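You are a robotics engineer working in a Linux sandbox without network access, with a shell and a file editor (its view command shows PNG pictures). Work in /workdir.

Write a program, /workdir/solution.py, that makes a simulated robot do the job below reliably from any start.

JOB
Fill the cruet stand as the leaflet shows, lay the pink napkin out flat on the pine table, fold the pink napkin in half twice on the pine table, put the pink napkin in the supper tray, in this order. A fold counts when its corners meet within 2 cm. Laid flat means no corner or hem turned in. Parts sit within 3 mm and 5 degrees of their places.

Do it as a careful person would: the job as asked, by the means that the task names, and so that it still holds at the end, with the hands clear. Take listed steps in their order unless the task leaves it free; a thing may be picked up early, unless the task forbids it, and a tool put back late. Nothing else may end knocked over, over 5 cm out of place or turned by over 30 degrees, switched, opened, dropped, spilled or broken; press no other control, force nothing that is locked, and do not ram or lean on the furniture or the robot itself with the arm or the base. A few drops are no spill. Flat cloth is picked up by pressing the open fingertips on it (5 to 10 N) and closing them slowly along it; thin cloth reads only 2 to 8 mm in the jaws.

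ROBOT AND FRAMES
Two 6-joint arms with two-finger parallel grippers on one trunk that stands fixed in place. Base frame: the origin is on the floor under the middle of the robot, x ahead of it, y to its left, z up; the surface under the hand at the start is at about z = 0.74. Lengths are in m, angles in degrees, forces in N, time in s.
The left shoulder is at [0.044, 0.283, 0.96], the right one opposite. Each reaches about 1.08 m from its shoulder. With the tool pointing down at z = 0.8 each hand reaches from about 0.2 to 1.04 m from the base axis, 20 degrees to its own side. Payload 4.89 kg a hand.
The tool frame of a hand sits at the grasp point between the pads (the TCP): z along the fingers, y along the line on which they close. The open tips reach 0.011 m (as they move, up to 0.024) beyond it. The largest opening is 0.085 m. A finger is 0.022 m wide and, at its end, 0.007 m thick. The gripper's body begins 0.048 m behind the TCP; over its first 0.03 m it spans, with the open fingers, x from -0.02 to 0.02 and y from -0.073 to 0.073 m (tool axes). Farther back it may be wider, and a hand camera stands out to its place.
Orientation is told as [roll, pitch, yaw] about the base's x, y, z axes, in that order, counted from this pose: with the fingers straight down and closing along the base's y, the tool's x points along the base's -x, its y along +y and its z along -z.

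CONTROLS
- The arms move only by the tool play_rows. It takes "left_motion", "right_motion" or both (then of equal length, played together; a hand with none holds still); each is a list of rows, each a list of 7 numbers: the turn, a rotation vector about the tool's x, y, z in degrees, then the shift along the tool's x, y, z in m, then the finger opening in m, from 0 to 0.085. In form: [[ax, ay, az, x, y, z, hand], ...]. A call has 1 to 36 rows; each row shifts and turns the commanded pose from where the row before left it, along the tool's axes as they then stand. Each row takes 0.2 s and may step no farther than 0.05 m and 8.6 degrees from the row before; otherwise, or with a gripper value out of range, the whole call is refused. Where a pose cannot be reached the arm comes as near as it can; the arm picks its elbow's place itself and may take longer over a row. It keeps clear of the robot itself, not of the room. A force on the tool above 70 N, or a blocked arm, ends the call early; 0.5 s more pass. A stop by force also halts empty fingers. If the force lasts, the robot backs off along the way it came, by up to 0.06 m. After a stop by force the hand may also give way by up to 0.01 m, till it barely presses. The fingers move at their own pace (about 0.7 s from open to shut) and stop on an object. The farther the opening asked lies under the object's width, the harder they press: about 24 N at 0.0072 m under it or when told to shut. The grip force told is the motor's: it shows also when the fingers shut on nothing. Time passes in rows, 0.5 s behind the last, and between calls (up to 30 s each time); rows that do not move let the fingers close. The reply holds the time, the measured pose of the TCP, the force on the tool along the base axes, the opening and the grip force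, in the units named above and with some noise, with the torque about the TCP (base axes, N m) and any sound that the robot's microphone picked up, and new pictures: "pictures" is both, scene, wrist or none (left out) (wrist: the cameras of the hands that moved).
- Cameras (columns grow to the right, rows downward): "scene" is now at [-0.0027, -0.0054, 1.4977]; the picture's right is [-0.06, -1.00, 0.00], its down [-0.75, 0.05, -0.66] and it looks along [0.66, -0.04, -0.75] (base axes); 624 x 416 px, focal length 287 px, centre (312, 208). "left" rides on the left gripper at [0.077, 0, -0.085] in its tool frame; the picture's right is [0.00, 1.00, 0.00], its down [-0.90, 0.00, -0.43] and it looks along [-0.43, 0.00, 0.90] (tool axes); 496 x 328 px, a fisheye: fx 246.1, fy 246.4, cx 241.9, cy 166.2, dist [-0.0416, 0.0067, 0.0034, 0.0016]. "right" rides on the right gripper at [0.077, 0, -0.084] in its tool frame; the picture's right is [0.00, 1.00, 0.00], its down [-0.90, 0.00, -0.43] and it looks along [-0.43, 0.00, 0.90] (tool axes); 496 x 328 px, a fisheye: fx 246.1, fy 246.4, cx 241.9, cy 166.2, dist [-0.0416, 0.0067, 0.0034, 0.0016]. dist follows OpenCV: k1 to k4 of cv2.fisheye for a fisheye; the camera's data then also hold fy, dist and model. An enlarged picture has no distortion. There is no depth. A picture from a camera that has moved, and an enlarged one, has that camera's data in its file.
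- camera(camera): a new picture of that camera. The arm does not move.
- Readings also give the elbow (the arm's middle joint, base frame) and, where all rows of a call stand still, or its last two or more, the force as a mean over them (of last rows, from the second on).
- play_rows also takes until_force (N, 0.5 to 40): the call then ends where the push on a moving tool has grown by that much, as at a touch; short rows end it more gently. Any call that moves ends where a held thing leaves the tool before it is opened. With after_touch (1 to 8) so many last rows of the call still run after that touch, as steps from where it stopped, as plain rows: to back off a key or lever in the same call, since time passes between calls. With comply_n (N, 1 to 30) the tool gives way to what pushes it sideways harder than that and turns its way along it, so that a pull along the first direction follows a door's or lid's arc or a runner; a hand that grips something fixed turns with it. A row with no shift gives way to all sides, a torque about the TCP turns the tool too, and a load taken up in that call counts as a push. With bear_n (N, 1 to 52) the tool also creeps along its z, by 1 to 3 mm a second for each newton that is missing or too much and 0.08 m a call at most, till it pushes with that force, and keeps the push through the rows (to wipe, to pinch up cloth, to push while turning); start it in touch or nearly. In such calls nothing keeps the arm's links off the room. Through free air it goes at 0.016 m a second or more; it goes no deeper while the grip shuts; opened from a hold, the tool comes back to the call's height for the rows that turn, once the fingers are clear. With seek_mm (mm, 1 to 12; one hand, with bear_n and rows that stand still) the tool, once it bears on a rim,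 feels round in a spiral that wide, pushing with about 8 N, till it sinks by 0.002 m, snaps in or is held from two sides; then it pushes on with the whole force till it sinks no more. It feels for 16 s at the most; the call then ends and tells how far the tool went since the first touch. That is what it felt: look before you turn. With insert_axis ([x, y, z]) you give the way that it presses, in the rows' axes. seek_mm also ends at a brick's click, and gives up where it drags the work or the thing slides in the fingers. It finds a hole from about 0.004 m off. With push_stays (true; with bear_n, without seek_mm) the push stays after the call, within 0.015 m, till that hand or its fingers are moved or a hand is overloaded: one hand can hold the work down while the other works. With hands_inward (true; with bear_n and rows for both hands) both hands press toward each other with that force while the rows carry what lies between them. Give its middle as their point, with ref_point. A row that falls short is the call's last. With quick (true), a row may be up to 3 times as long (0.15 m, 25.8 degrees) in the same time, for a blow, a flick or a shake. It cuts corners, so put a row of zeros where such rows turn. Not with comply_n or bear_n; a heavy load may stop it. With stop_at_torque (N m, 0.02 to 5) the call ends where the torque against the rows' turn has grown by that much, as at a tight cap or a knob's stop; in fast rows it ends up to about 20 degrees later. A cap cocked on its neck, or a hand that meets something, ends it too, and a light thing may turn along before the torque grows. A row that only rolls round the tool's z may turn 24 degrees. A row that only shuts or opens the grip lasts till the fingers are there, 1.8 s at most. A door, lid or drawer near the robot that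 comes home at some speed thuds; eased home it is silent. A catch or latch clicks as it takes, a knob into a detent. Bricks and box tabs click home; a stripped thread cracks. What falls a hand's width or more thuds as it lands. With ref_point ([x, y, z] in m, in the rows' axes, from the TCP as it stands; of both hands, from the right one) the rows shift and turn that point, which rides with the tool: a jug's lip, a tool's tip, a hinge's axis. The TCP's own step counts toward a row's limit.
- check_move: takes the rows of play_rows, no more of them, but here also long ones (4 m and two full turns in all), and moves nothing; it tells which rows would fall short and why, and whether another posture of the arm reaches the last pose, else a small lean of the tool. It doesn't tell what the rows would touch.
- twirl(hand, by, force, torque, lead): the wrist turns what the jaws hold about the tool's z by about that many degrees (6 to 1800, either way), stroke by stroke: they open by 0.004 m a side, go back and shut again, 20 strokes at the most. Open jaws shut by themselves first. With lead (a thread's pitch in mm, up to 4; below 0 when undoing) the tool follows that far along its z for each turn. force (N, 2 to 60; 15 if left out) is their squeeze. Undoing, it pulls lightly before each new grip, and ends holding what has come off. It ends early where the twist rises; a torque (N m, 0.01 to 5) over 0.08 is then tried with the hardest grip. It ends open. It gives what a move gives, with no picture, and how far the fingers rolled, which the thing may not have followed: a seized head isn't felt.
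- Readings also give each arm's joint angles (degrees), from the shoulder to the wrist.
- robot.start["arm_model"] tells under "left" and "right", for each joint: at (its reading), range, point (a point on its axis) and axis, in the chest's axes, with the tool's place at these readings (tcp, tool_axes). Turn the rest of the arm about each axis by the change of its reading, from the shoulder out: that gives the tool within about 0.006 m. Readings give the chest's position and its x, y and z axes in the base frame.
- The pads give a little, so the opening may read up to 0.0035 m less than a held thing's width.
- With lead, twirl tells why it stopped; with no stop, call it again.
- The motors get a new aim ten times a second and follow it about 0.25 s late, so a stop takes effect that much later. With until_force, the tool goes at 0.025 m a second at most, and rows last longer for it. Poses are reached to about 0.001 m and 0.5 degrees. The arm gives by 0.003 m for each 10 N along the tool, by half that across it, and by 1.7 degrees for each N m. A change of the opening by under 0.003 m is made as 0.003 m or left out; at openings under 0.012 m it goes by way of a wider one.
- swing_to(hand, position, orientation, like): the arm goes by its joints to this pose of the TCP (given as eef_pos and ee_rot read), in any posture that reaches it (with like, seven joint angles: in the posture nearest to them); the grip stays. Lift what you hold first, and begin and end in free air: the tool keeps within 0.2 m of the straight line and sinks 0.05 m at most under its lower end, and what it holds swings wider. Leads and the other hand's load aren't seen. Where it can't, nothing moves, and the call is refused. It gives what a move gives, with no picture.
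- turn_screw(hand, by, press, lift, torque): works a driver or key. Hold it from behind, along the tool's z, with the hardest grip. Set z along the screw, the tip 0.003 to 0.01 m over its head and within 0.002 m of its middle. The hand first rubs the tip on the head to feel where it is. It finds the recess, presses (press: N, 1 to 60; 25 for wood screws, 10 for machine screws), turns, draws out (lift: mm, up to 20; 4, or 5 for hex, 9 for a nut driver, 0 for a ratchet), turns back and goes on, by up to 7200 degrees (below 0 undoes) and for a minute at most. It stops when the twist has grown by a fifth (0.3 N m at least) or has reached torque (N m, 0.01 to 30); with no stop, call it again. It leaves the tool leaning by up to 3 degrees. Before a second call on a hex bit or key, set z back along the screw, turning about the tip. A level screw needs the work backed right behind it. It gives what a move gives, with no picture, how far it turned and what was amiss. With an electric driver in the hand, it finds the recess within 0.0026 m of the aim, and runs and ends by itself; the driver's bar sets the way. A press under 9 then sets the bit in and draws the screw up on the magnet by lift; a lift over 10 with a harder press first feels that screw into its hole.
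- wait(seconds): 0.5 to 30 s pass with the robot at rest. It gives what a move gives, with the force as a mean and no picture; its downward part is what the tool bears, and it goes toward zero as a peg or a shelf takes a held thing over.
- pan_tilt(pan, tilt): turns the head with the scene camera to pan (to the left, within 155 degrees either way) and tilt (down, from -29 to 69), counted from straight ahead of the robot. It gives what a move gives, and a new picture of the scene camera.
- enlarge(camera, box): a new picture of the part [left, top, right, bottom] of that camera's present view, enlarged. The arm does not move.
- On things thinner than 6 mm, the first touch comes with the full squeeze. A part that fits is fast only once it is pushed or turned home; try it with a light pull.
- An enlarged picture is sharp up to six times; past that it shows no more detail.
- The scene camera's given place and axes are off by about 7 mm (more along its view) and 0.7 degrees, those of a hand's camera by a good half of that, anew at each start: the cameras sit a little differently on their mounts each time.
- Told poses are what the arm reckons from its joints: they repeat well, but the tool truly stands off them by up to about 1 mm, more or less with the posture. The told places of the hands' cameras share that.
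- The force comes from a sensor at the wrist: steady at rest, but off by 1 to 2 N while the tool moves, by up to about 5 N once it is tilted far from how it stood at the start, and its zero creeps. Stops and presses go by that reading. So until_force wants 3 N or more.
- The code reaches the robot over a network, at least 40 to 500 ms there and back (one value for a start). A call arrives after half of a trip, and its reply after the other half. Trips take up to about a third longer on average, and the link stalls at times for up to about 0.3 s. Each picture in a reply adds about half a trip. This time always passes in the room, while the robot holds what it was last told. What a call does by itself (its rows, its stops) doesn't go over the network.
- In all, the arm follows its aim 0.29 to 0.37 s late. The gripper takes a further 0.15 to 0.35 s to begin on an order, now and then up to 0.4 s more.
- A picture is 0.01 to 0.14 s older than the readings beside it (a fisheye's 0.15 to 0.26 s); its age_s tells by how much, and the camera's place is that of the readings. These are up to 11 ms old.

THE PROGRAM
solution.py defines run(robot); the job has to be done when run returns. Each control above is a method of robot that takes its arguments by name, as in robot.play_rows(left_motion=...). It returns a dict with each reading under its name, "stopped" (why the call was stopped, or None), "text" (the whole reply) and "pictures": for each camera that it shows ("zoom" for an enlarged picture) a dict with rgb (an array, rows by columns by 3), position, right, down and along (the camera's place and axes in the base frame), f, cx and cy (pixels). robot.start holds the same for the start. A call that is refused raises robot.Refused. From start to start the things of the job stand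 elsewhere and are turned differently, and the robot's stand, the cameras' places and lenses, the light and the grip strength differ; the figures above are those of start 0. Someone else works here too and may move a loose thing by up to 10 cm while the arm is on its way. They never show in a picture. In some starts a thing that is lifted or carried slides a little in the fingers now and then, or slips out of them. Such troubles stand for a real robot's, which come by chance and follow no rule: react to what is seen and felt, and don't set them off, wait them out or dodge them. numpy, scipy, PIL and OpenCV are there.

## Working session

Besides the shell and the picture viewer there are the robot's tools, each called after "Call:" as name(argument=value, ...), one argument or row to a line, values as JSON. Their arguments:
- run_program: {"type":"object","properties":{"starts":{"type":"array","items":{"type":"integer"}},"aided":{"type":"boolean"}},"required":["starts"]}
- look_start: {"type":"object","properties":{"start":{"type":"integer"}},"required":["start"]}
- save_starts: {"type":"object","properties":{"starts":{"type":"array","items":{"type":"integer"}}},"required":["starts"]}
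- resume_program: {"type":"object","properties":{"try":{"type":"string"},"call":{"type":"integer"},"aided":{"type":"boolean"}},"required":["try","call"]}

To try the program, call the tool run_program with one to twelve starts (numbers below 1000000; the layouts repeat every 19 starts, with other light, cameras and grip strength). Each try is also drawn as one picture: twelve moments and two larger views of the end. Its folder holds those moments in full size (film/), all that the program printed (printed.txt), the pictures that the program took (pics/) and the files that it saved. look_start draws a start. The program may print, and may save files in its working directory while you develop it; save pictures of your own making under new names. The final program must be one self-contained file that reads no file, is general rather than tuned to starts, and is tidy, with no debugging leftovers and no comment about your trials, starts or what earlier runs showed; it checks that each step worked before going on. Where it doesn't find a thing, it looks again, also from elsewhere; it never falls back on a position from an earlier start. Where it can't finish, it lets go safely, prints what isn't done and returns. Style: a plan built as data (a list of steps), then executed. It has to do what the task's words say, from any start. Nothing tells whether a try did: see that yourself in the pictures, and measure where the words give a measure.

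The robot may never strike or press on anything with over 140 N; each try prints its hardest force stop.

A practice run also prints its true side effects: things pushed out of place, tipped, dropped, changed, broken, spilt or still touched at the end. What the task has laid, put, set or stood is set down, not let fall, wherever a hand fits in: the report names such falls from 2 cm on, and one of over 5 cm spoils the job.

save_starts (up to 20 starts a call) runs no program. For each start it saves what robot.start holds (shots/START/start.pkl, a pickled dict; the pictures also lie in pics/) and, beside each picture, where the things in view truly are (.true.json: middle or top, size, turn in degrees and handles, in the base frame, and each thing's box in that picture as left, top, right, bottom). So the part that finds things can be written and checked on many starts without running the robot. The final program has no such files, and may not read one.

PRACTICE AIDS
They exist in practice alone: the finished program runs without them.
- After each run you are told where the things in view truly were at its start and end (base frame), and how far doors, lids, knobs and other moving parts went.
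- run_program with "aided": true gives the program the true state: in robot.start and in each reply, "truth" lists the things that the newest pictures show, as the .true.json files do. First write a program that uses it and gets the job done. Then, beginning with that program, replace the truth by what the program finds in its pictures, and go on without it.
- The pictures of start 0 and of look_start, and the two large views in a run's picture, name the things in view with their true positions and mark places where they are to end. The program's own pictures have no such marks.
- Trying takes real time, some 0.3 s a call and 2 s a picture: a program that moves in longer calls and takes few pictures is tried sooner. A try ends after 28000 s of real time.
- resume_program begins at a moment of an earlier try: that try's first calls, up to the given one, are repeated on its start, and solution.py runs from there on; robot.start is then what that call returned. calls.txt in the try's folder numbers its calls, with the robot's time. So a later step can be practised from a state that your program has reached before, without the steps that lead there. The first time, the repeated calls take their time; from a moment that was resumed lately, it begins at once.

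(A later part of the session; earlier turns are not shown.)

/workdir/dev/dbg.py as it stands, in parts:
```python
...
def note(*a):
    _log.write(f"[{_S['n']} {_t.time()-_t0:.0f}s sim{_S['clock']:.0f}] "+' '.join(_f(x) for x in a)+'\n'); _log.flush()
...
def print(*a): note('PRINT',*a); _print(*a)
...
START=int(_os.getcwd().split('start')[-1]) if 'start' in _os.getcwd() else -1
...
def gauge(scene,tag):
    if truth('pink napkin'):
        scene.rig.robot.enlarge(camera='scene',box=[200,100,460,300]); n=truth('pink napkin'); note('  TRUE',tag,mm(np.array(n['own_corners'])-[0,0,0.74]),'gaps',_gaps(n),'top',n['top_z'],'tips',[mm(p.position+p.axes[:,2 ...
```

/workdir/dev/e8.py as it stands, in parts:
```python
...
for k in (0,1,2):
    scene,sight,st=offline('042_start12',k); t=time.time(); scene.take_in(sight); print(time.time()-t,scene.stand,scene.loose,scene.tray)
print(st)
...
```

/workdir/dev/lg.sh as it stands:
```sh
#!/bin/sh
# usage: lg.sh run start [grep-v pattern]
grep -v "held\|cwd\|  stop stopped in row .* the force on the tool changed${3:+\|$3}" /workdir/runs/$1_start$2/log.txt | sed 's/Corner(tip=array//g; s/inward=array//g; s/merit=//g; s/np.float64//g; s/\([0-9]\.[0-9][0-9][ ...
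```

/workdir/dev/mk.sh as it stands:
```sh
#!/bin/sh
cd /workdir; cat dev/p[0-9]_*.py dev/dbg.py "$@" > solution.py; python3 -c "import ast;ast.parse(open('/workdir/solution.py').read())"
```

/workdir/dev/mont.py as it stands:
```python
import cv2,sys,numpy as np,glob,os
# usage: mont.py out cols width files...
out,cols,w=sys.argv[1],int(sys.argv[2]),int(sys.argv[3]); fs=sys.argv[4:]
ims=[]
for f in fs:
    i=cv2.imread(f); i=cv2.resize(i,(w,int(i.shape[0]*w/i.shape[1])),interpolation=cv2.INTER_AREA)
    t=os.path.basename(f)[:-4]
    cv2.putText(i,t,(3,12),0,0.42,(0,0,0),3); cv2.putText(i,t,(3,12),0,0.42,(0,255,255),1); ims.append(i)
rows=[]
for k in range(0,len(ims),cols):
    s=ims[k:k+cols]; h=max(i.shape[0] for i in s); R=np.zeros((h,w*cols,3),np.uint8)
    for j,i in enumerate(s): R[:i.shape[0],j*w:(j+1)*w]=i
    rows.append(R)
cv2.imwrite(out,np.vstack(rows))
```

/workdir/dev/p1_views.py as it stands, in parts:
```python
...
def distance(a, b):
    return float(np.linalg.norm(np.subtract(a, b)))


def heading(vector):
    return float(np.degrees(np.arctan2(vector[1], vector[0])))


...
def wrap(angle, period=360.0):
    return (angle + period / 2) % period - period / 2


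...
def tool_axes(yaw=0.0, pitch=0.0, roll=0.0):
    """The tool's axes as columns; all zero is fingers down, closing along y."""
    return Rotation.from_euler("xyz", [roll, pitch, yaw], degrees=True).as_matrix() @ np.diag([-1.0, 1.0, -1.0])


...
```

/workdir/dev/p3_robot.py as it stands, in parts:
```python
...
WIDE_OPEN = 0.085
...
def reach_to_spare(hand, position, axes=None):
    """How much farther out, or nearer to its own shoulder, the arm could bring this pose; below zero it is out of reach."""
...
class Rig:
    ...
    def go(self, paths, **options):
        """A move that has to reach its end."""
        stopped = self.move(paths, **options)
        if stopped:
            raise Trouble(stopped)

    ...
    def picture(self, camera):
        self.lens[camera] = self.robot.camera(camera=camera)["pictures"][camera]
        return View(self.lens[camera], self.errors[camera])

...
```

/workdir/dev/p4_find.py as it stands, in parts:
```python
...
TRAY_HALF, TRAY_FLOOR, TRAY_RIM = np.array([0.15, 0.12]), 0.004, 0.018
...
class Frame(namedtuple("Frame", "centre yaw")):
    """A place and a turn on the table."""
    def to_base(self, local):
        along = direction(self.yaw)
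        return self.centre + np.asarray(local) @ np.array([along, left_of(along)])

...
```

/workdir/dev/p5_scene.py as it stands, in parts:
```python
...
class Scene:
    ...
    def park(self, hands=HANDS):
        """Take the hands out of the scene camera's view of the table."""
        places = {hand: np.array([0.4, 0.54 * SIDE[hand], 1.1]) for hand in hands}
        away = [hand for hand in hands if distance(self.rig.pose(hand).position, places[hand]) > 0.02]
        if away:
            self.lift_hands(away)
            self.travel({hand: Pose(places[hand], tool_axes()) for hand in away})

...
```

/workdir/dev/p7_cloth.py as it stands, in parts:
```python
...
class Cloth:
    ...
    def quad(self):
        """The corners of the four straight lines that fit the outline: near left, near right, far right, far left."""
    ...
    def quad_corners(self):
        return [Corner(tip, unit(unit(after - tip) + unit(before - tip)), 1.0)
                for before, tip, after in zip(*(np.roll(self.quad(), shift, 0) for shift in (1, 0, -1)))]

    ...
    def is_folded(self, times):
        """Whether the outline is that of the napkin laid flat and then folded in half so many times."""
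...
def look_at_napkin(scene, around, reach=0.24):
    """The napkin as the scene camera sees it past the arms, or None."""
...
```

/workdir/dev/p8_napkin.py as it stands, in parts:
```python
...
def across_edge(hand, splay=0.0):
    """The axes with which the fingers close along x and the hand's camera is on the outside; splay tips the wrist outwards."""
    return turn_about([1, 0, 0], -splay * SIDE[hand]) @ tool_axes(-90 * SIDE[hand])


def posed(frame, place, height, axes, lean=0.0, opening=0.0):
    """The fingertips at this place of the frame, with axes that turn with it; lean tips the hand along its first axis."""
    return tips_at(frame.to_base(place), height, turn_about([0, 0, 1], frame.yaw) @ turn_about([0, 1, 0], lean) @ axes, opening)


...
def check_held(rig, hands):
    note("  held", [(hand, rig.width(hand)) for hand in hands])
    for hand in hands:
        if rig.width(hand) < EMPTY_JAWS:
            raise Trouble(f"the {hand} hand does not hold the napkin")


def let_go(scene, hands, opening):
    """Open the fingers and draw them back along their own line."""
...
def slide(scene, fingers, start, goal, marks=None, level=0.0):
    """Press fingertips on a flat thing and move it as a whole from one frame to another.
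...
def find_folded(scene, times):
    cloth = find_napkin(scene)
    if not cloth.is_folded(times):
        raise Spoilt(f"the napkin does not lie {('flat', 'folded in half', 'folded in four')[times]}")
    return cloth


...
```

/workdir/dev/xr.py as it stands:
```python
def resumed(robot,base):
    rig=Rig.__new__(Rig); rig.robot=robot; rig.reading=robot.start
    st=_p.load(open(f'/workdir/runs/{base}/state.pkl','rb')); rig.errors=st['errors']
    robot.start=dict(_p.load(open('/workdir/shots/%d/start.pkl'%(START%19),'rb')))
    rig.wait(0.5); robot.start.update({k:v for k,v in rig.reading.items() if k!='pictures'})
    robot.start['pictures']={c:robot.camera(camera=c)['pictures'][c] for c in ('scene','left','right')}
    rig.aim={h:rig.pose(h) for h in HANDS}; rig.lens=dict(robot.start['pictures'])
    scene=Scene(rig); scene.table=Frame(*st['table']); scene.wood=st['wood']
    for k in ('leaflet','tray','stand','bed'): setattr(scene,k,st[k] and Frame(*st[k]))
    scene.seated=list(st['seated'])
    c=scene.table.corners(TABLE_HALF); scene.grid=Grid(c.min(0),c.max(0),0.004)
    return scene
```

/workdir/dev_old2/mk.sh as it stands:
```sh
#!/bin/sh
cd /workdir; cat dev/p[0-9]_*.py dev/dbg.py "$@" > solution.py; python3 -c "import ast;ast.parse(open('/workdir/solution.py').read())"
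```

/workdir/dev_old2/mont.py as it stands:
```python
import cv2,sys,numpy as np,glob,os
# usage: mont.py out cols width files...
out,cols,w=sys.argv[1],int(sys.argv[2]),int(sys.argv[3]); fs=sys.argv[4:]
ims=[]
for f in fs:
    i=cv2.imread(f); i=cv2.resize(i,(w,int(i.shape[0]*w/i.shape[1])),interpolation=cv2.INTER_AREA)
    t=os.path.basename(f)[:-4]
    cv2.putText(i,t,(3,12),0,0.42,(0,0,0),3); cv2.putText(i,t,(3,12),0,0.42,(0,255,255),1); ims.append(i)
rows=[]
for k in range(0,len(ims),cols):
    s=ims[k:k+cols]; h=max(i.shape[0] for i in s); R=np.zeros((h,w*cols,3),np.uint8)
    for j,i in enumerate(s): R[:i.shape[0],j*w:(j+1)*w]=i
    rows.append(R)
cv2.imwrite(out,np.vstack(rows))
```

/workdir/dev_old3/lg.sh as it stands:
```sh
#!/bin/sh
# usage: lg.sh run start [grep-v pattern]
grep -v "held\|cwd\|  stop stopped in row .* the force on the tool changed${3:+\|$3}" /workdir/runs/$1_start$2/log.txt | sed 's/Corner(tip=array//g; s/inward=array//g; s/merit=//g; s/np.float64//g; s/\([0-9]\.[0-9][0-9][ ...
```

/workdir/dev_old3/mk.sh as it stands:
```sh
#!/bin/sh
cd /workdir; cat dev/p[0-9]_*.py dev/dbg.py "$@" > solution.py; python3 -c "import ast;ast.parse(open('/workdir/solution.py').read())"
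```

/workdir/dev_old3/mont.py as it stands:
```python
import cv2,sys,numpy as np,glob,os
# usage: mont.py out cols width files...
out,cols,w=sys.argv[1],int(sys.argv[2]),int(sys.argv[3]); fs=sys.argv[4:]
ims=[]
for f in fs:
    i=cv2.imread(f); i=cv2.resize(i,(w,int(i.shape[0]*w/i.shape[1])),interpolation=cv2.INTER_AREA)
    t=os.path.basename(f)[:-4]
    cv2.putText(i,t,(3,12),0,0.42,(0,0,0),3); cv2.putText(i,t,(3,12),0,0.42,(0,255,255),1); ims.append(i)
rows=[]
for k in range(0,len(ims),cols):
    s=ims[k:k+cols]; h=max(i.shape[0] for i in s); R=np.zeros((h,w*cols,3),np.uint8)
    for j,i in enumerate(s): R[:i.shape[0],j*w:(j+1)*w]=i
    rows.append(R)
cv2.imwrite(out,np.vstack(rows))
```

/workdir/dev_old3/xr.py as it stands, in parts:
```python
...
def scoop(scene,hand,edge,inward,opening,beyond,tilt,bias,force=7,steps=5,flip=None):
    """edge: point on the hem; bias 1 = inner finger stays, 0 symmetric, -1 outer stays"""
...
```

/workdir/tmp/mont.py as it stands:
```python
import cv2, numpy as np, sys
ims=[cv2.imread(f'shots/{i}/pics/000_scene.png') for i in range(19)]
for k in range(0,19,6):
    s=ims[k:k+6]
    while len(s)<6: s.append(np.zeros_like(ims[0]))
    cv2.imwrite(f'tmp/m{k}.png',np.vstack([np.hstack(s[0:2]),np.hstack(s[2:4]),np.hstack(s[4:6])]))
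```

View /workdir/tmp/m.png

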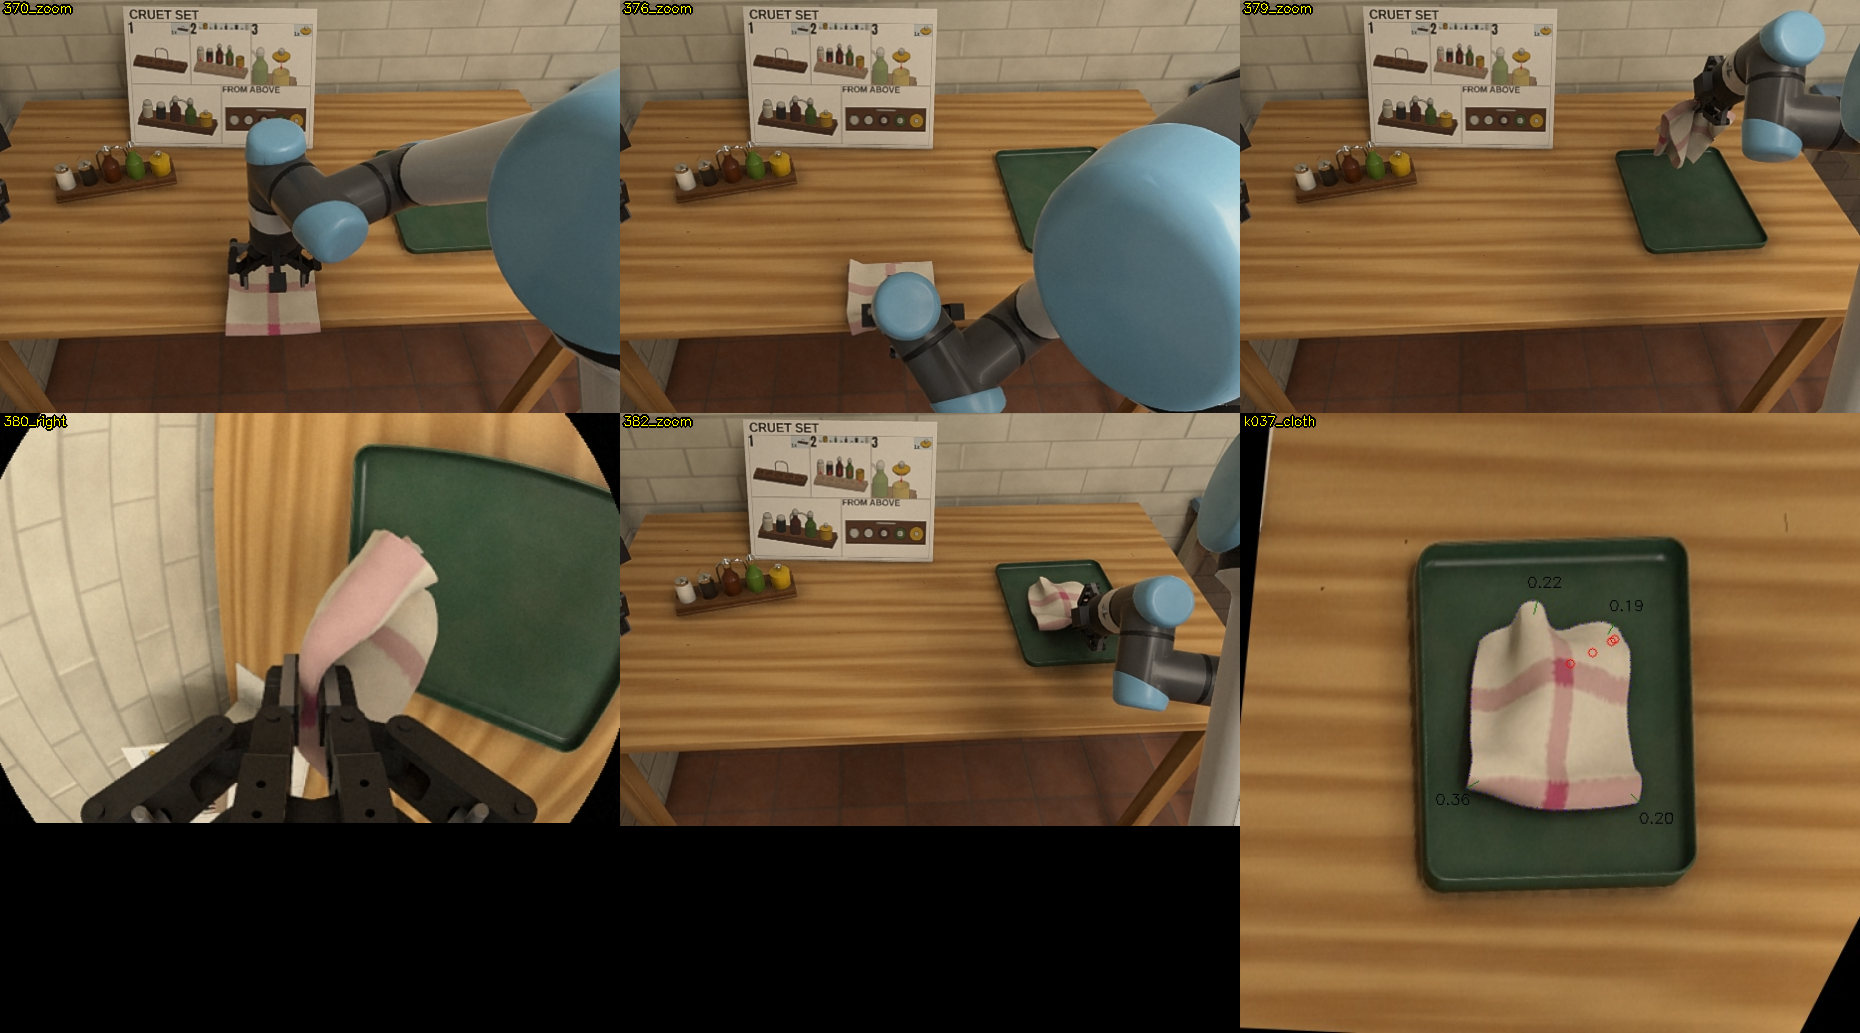

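```bash
cd /workdir; cat > dev/x12.py <<'EOF'
def put_in_tray(scene):
    rig, bed, hand = scene.rig, scene.bed, "right"
    cloth = find_folded(scene, 2)
    corners = cloth.quad_corners()
    corner = corners[2]
    centre = cloth.quad().mean(0)
    half = distance(centre, corner.tip)
    start = Frame(centre, heading(centre - corner.tip))
    goal = Frame(bed.to_base([half - 0.034, -0.05]), bed.yaw)
    note('turn', start, goal)
    slide(scene, {hand: ([0.0, 0.0], tool_axes(-90), WIDE_OPEN)}, start, goal, None, 0.004)
    gauge(scene, "slid")
    axes = across_edge(hand)
    scoop(scene, {hand: -0.05}, {hand: axes})
    rig.go({hand: [posed(bed, [0.0, -0.05], 0.06, axes, -20), posed(bed, [0.08, -0.05], 0.23, axes, 0)]}, speed=0.12)
    check_held(rig, [hand])
    gauge(scene, "lifted")
    rig.picture(hand)
    tray = Frame(scene.tray.centre, wrap(scene.tray.yaw, 180) - 135)
    LAY = ((-0.15, 0.225, 0), (-0.11, 0.18, 10), (-0.04, 0.115, 25), (0.03, 0.055, 40), (0.075, 0.016, 40))
    path = [posed(tray, [along, 0.0], TRAY_FLOOR + height, axes, lean) for along, height, lean in LAY]
    note([reach_to_spare(hand, p.position, p.axes) for p in path])
    rig.go({hand: [path[0]]}, speed=0.15, rest=3)
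    gauge(scene, "hanging")
    rig.go({hand: path[1:3]}, speed=0.07, rest=1)
    gauge(scene, "half")
    rig.go({hand: path[3:]}, speed=0.07, rest=1)
    gauge(scene, "laid")
    let_go(scene, [hand], 0.028)
    scene.park()
    cloth = look_at_napkin(scene, tray.centre)
    cloth.is_folded(2)
def _run(robot):
    scene=resumed(robot,'042_start%d'%START)
    try: put_in_tray(scene)
    except Trouble as t: print(t)
EOF
sh dev/mk.sh dev/xr.py dev/x12.py
```

```text
(no output)
```

Call:
resume_program(
  try="042_start7",
  call=309,
  aided=true,
)

```text
start 7: the program ran to its end; ended at 507 s after 33 calls; force stops 0; side effects: none; picture: runs/044_start7/film.png
truly, at the start (base frame, m): cruet stand middle [0.867, 0.292, 0.779], turned -78.0 degrees; salt pot middle [0.699, 0.424, 0.773], turned 141.0 degrees; pepper pot middle [0.724, 0.284, 0.773], turned 6.0 degrees; vinegar bottle middle [0.842, 0.018, 0.789], turned -110.0 degrees; oil bottle middle [0.575, 0.426, 0.789], turned 169.0 degrees; mustard pot middle [0.753, 0.109, 0.761], turned 17.0 degrees; mustard lid middle [0.591, 0.304, 0.753], turned 75.0 degrees; pink napkin middle [0.721, -0.087, 0.758], its own corners [[0.741, 0.001, 0.741], [0.802, -0.091, 0.741], [0.671, -0.199, 0.741], [0.583, -0.063, 0.741]], 28% lying open; pine table top [0.85, -0.07, 0.74], turned -90.0 degrees; supper tray top [0.787, -0.4, 0.744], turned -89.0 degrees; supper tray middle [0.787, -0.4, 0.749], turned -89.0 degrees
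truly, at the end (base frame, m): cruet stand middle [0.867, 0.292, 0.779], turned -78.0 degrees; salt pot middle [0.844, 0.388, 0.781], turned 171.0 degrees; pepper pot middle [0.853, 0.343, 0.781], turned -44.0 degrees; vinegar bottle middle [0.863, 0.295, 0.797], turned -100.0 degrees; oil bottle middle [0.873, 0.248, 0.797], turned -130.0 degrees; mustard pot middle [0.883, 0.197, 0.769], turned -26.0 degrees; mustard lid middle [0.883, 0.197, 0.796], turned 8.0 degrees; pink napkin middle [0.782, -0.414, 0.747], its own corners [[0.715, -0.483, 0.752], [0.71, -0.496, 0.745], [0.711, -0.489, 0.748], [0.709, -0.479, 0.751]], 26% lying open; pine table top [0.85, -0.07, 0.74], turned -90.0 degrees; supper tray top [0.787, -0.4, 0.744], turned -89.0 degrees
```

```bash
cd /workdir; W=230 dev/lg.sh 044 7; python3 dev/mont.py tmp/m.png 4 480 $(ls runs/044_start7/pics/*.png | tail -8 | head -7) $(ls runs/044_start7/k*cloth.jpg | tail -1)
```

```text
[7 7s] CLOTH area 0.281 open 0.26 top 0.764 [[735,-84,1],[727,-83,3],[728,-80,3],[731,-74,2]] gaps [8,8,11,3,10,7]
[7 7s]   shape? 2 [0.160 0.156 0.156 0.156] [0.001 0.017]
[7 7s] turn Frame(centre=array([0.659,0.000]),yaw=130.870) Frame(centre=array([ 0.576,-0.049]),yaw=(0.087))
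[14 53s]   TRUE slid [[470,-53,-11],[474,-46,0],[474,-50,-1],[479,-56,-5]] gaps [14,11,11,4,12,9] top 0.764 tips [[579,380,196],[576,-51,47]]
[19 80s]   TRUE scooped -30 [[486,-53,33],[484,-46,40],[486,-50,36],[486,-57,33]] gaps [10,4,4,6,13,8] top 0.78 tips [[579,380,196],[501,-49,8]]
[21 97s]   TRUE lifted [[579,-54,260],[581,-47,266],[580,-50,262],[580,-58,260]] gaps [9,5,4,5,13,8] top 1.006 tips [[579,380,196],[579,-49,229]]
[22 98s] [0.039,0.120,0.233,0.317,0.325]
[24 116s]   TRUE hanging [[888,-291,258],[889,-294,263],[887,-291,260],[883,-287,257]] gaps [6,2,6,5,11,6] top 1.003 tips [[579,380,196],[888,-292,227]]
[26 133s]   TRUE half [[807,-382,146],[806,-386,149],[805,-382,146],[801,-377,145]] gaps [5,2,8,5,11,6] top 0.889 tips [[579,380,196],[815,-373,117]]
[28 150s]   TRUE laid [[725,-472,43],[724,-477,45],[723,-473,43],[719,-467,42]] gaps [5,2,8,5,12,7] top 0.785 tips [[579,380,196],[738,-459,18]]
[33 164s] CLOTH area 0.297 open 0.26 top 0.769 [[715,-483,12],[710,-496,5],[711,-489,8],[709,-479,11]] gaps [16,8,7,8,18,11]
[33 164s]   shape? 2 [0.163 0.167 0.152  0.168] [0.003 0.007]
[33 164s] END
```

View /workdir/tmp/m.png

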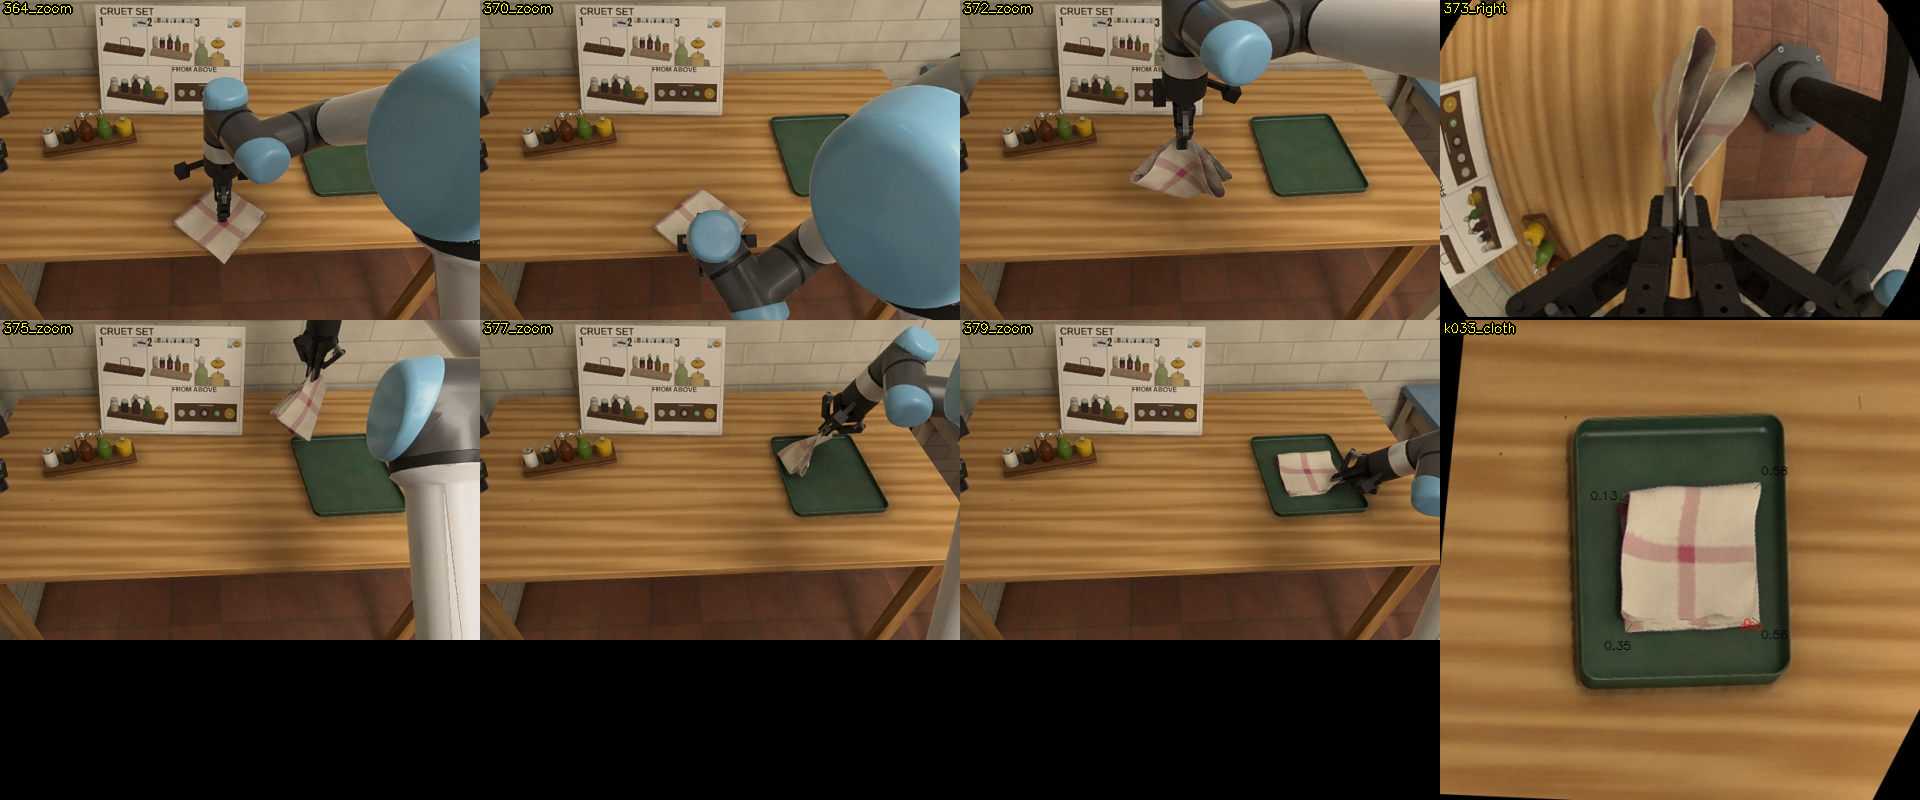

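```bash
cd /workdir; python3 - <<'EOF'
p='dev/x12.py'; s=open(p).read()
s=s.replace("wrap(scene.tray.yaw, 180) - 135)","wrap(scene.tray.yaw, 180) + 45)").replace("posed(tray, [along, 0.0], TRAY_FLOOR + height, axes, lean)","posed(tray, [-along, 0.0], TRAY_FLOOR + height, axes, -lean)")
open(p,'w').write(s)
EOF
sh dev/mk.sh dev/xr.py dev/x12.py
```

```text
(no output)
```

Call:
resume_program(
  try="042_start7",
  call=309,
  aided=true,
)

```text
start 7: the program ran to its end; ended at 509 s after 33 calls; force stops 0; side effects: none; picture: runs/045_start7/film.png
truly, at the start (base frame, m): cruet stand middle [0.867, 0.292, 0.779], turned -78.0 degrees; salt pot middle [0.699, 0.424, 0.773], turned 141.0 degrees; pepper pot middle [0.724, 0.284, 0.773], turned 6.0 degrees; vinegar bottle middle [0.842, 0.018, 0.789], turned -110.0 degrees; oil bottle middle [0.575, 0.426, 0.789], turned 169.0 degrees; mustard pot middle [0.753, 0.109, 0.761], turned 17.0 degrees; mustard lid middle [0.591, 0.304, 0.753], turned 75.0 degrees; pink napkin middle [0.721, -0.087, 0.758], its own corners [[0.741, 0.001, 0.741], [0.802, -0.091, 0.741], [0.671, -0.199, 0.741], [0.583, -0.063, 0.741]], 28% lying open; pine table top [0.85, -0.07, 0.74], turned -90.0 degrees; supper tray top [0.787, -0.4, 0.744], turned -89.0 degrees; supper tray middle [0.787, -0.4, 0.749], turned -89.0 degrees
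truly, at the end (base frame, m): cruet stand middle [0.867, 0.292, 0.779], turned -78.0 degrees; salt pot middle [0.844, 0.388, 0.781], turned 171.0 degrees; pepper pot middle [0.853, 0.343, 0.781], turned -44.0 degrees; vinegar bottle middle [0.863, 0.295, 0.797], turned -100.0 degrees; oil bottle middle [0.873, 0.248, 0.797], turned -130.0 degrees; mustard pot middle [0.883, 0.197, 0.769], turned -26.0 degrees; mustard lid middle [0.883, 0.197, 0.796], turned 8.0 degrees; pink napkin middle [0.783, -0.415, 0.747], its own corners [[0.714, -0.49, 0.745], [0.708, -0.484, 0.746], [0.713, -0.487, 0.746], [0.718, -0.491, 0.746]], 26% lying open; pine table top [0.85, -0.07, 0.74], turned -90.0 degrees; supper tray top [0.787, -0.4, 0.744], turned -89.0 degrees
```

```bash
cd /workdir; W=230 dev/lg.sh 045 7 | tail -7; python3 dev/mont.py tmp/m.png 4 480 $(ls runs/045_start7/pics/*.png | tail -4 | head -3) $(ls runs/045_start7/k*cloth.jpg | tail -1)
```

```text
[22 89s] [0.039,0.120,0.233,0.317,0.325]
[24 105s]   TRUE hanging [[893,-297,256],[887,-289,263],[890,-292,259],[896,-298,256]] gaps [12,7,3,6,15,9] top 1.003 tips [[579,380,196],[888,-292,226]]
[26 121s]   TRUE half [[812,-388,143],[804,-383,151],[807,-385,147],[814,-390,144]] gaps [12,7,3,5,14,9] top 0.891 tips [[579,380,196],[816,-374,117]]
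[28 137s]   TRUE laid [[730,-478,39],[721,-475,47],[725,-476,44],[732,-480,41]] gaps [12,7,3,5,13,9] top 0.787 tips [[579,380,196],[738,-459,18]]
[33 151s] CLOTH area 0.313 open 0.26 top 0.765 [[714,-490,5],[708,-484,6],[713,-487,6],[718,-491,6]] gaps [9,3,4,6,12,6]
[33 151s]   shape? 2 [0.158 0.174  0.160 0.177] [0.002 0.008]
[33 151s] END
```

View /workdir/tmp/m.png

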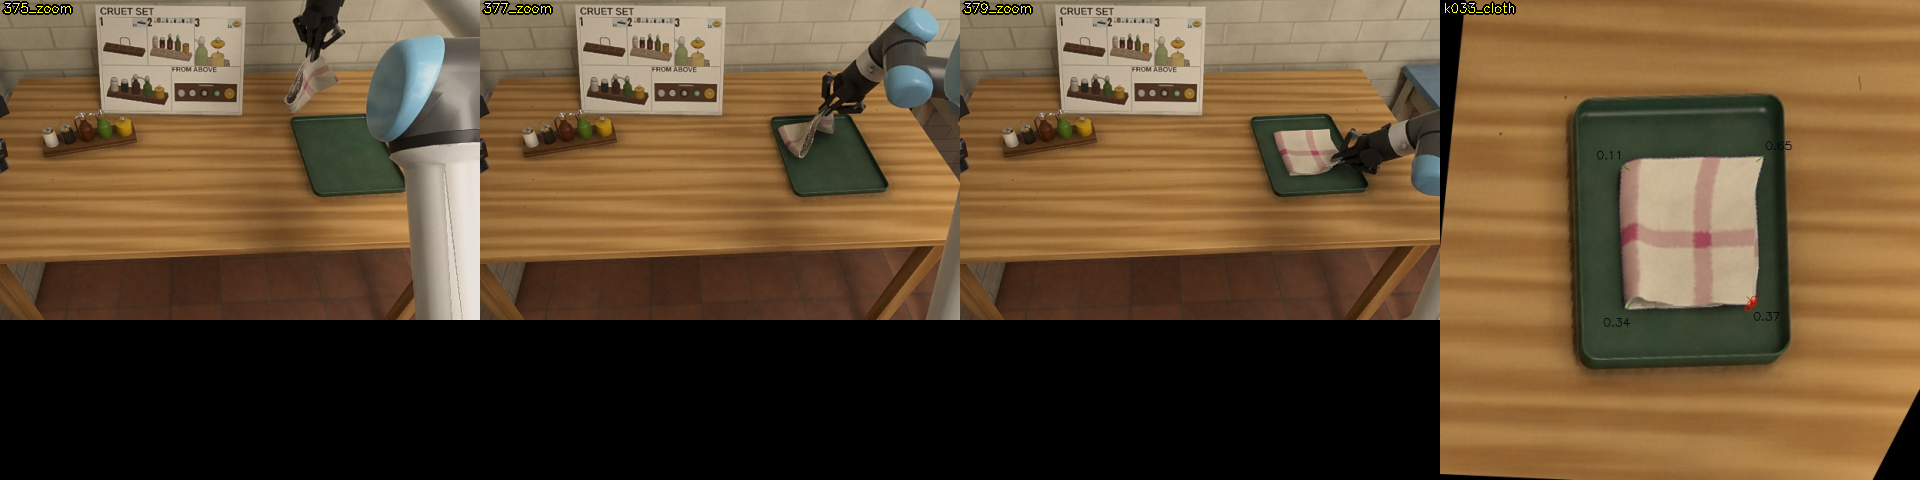

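```bash
cd /workdir; python3 - <<'EOF'
import glob,os,re,cv2,numpy as np
best={}
for d in sorted(glob.glob('runs/0[0-4]*_start*')):
    s=int(d.split('start')[1])%19; fs=sorted(glob.glob(d+'/k*_cloth.jpg'))
    if not fs: continue
    l=[x for x in open(d+'/log.txt') if 'CLOTH area' in x]
    if l and float(l[0].split('area')[1].split()[0])<0.4 and 'top 0.79' in l[0] or l and 'top 0.80' in l[0]: best[s]=fs[0]
ims=[]
for s in sorted(best):
    im=cv2.imread(best[s]); H,W=im.shape[:2]
    m=(im[...,0].astype(int)>200)&(im[...,2]<80); ys,xs=np.nonzero(m); cy,cx=(int(ys.mean()),int(xs.mean())) if len(ys) else (H//2,W//2)
    im=cv2.getRectSubPix(im,(310,310),(cx,cy)); cv2.putText(im,f'{s} {best[s][5:8]}',(4,16),0,0.55,(0,255,255),2); ims.append(im)
print(sorted(best))
while len(ims)%6: ims.append(np.zeros_like(ims[0]))
cv2.imwrite('tmp/m.png',np.vstack([np.hstack(ims[i:i+6]) for i in range(0,len(ims),6)]))
EOF
```

```text
[0, 1, 2, 3, 4, 5, 7, 8, 12, 14, 16, 18]
```

View /workdir/tmp/m.png

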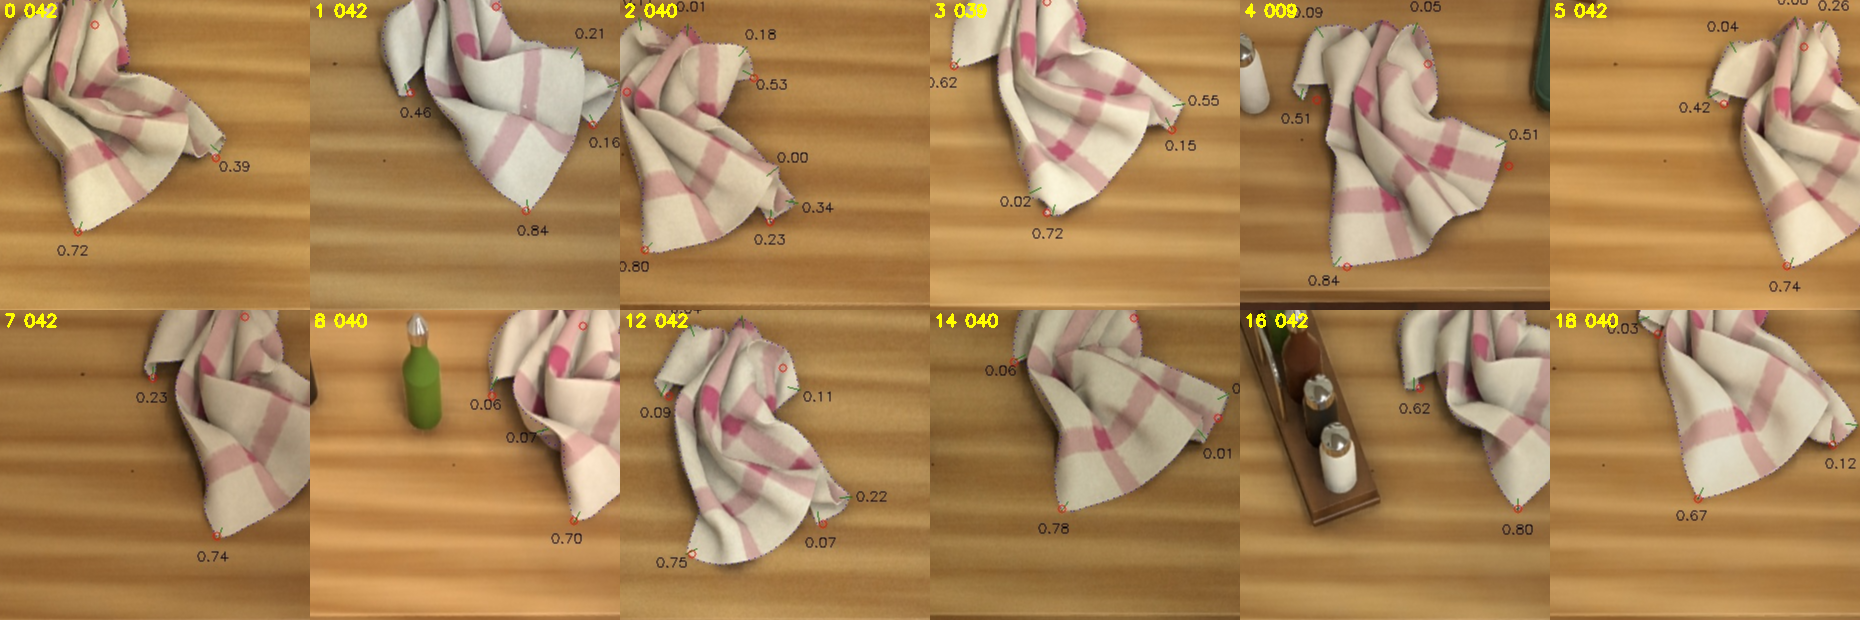

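```bash
cd /workdir; python3 - <<'EOF'
import glob,os,re,cv2,numpy as np
runs=['042_start0','042_start1','040_start2','042_start5','042_start7','040_start8','042_start12','040_start14','042_start16','040_start18']
rows=[]
for k in (1,2):
  ims=[]
  for r in runs:
    im=cv2.imread(sorted(glob.glob(f'runs/{r}/k*_cloth.jpg'))[k]); H,W=im.shape[:2]
    im=cv2.resize(cv2.getRectSubPix(im,(460,460),(W/2,H/2)),(380,380)); cv2.putText(im,r,(4,16),0,0.55,(0,255,255),2); ims.append(im)
  rows+= [np.hstack(ims[:5]),np.hstack(ims[5:])]
cv2.imwrite('tmp/m.png',np.vstack(rows))
EOF
```

```text
(no output)
```

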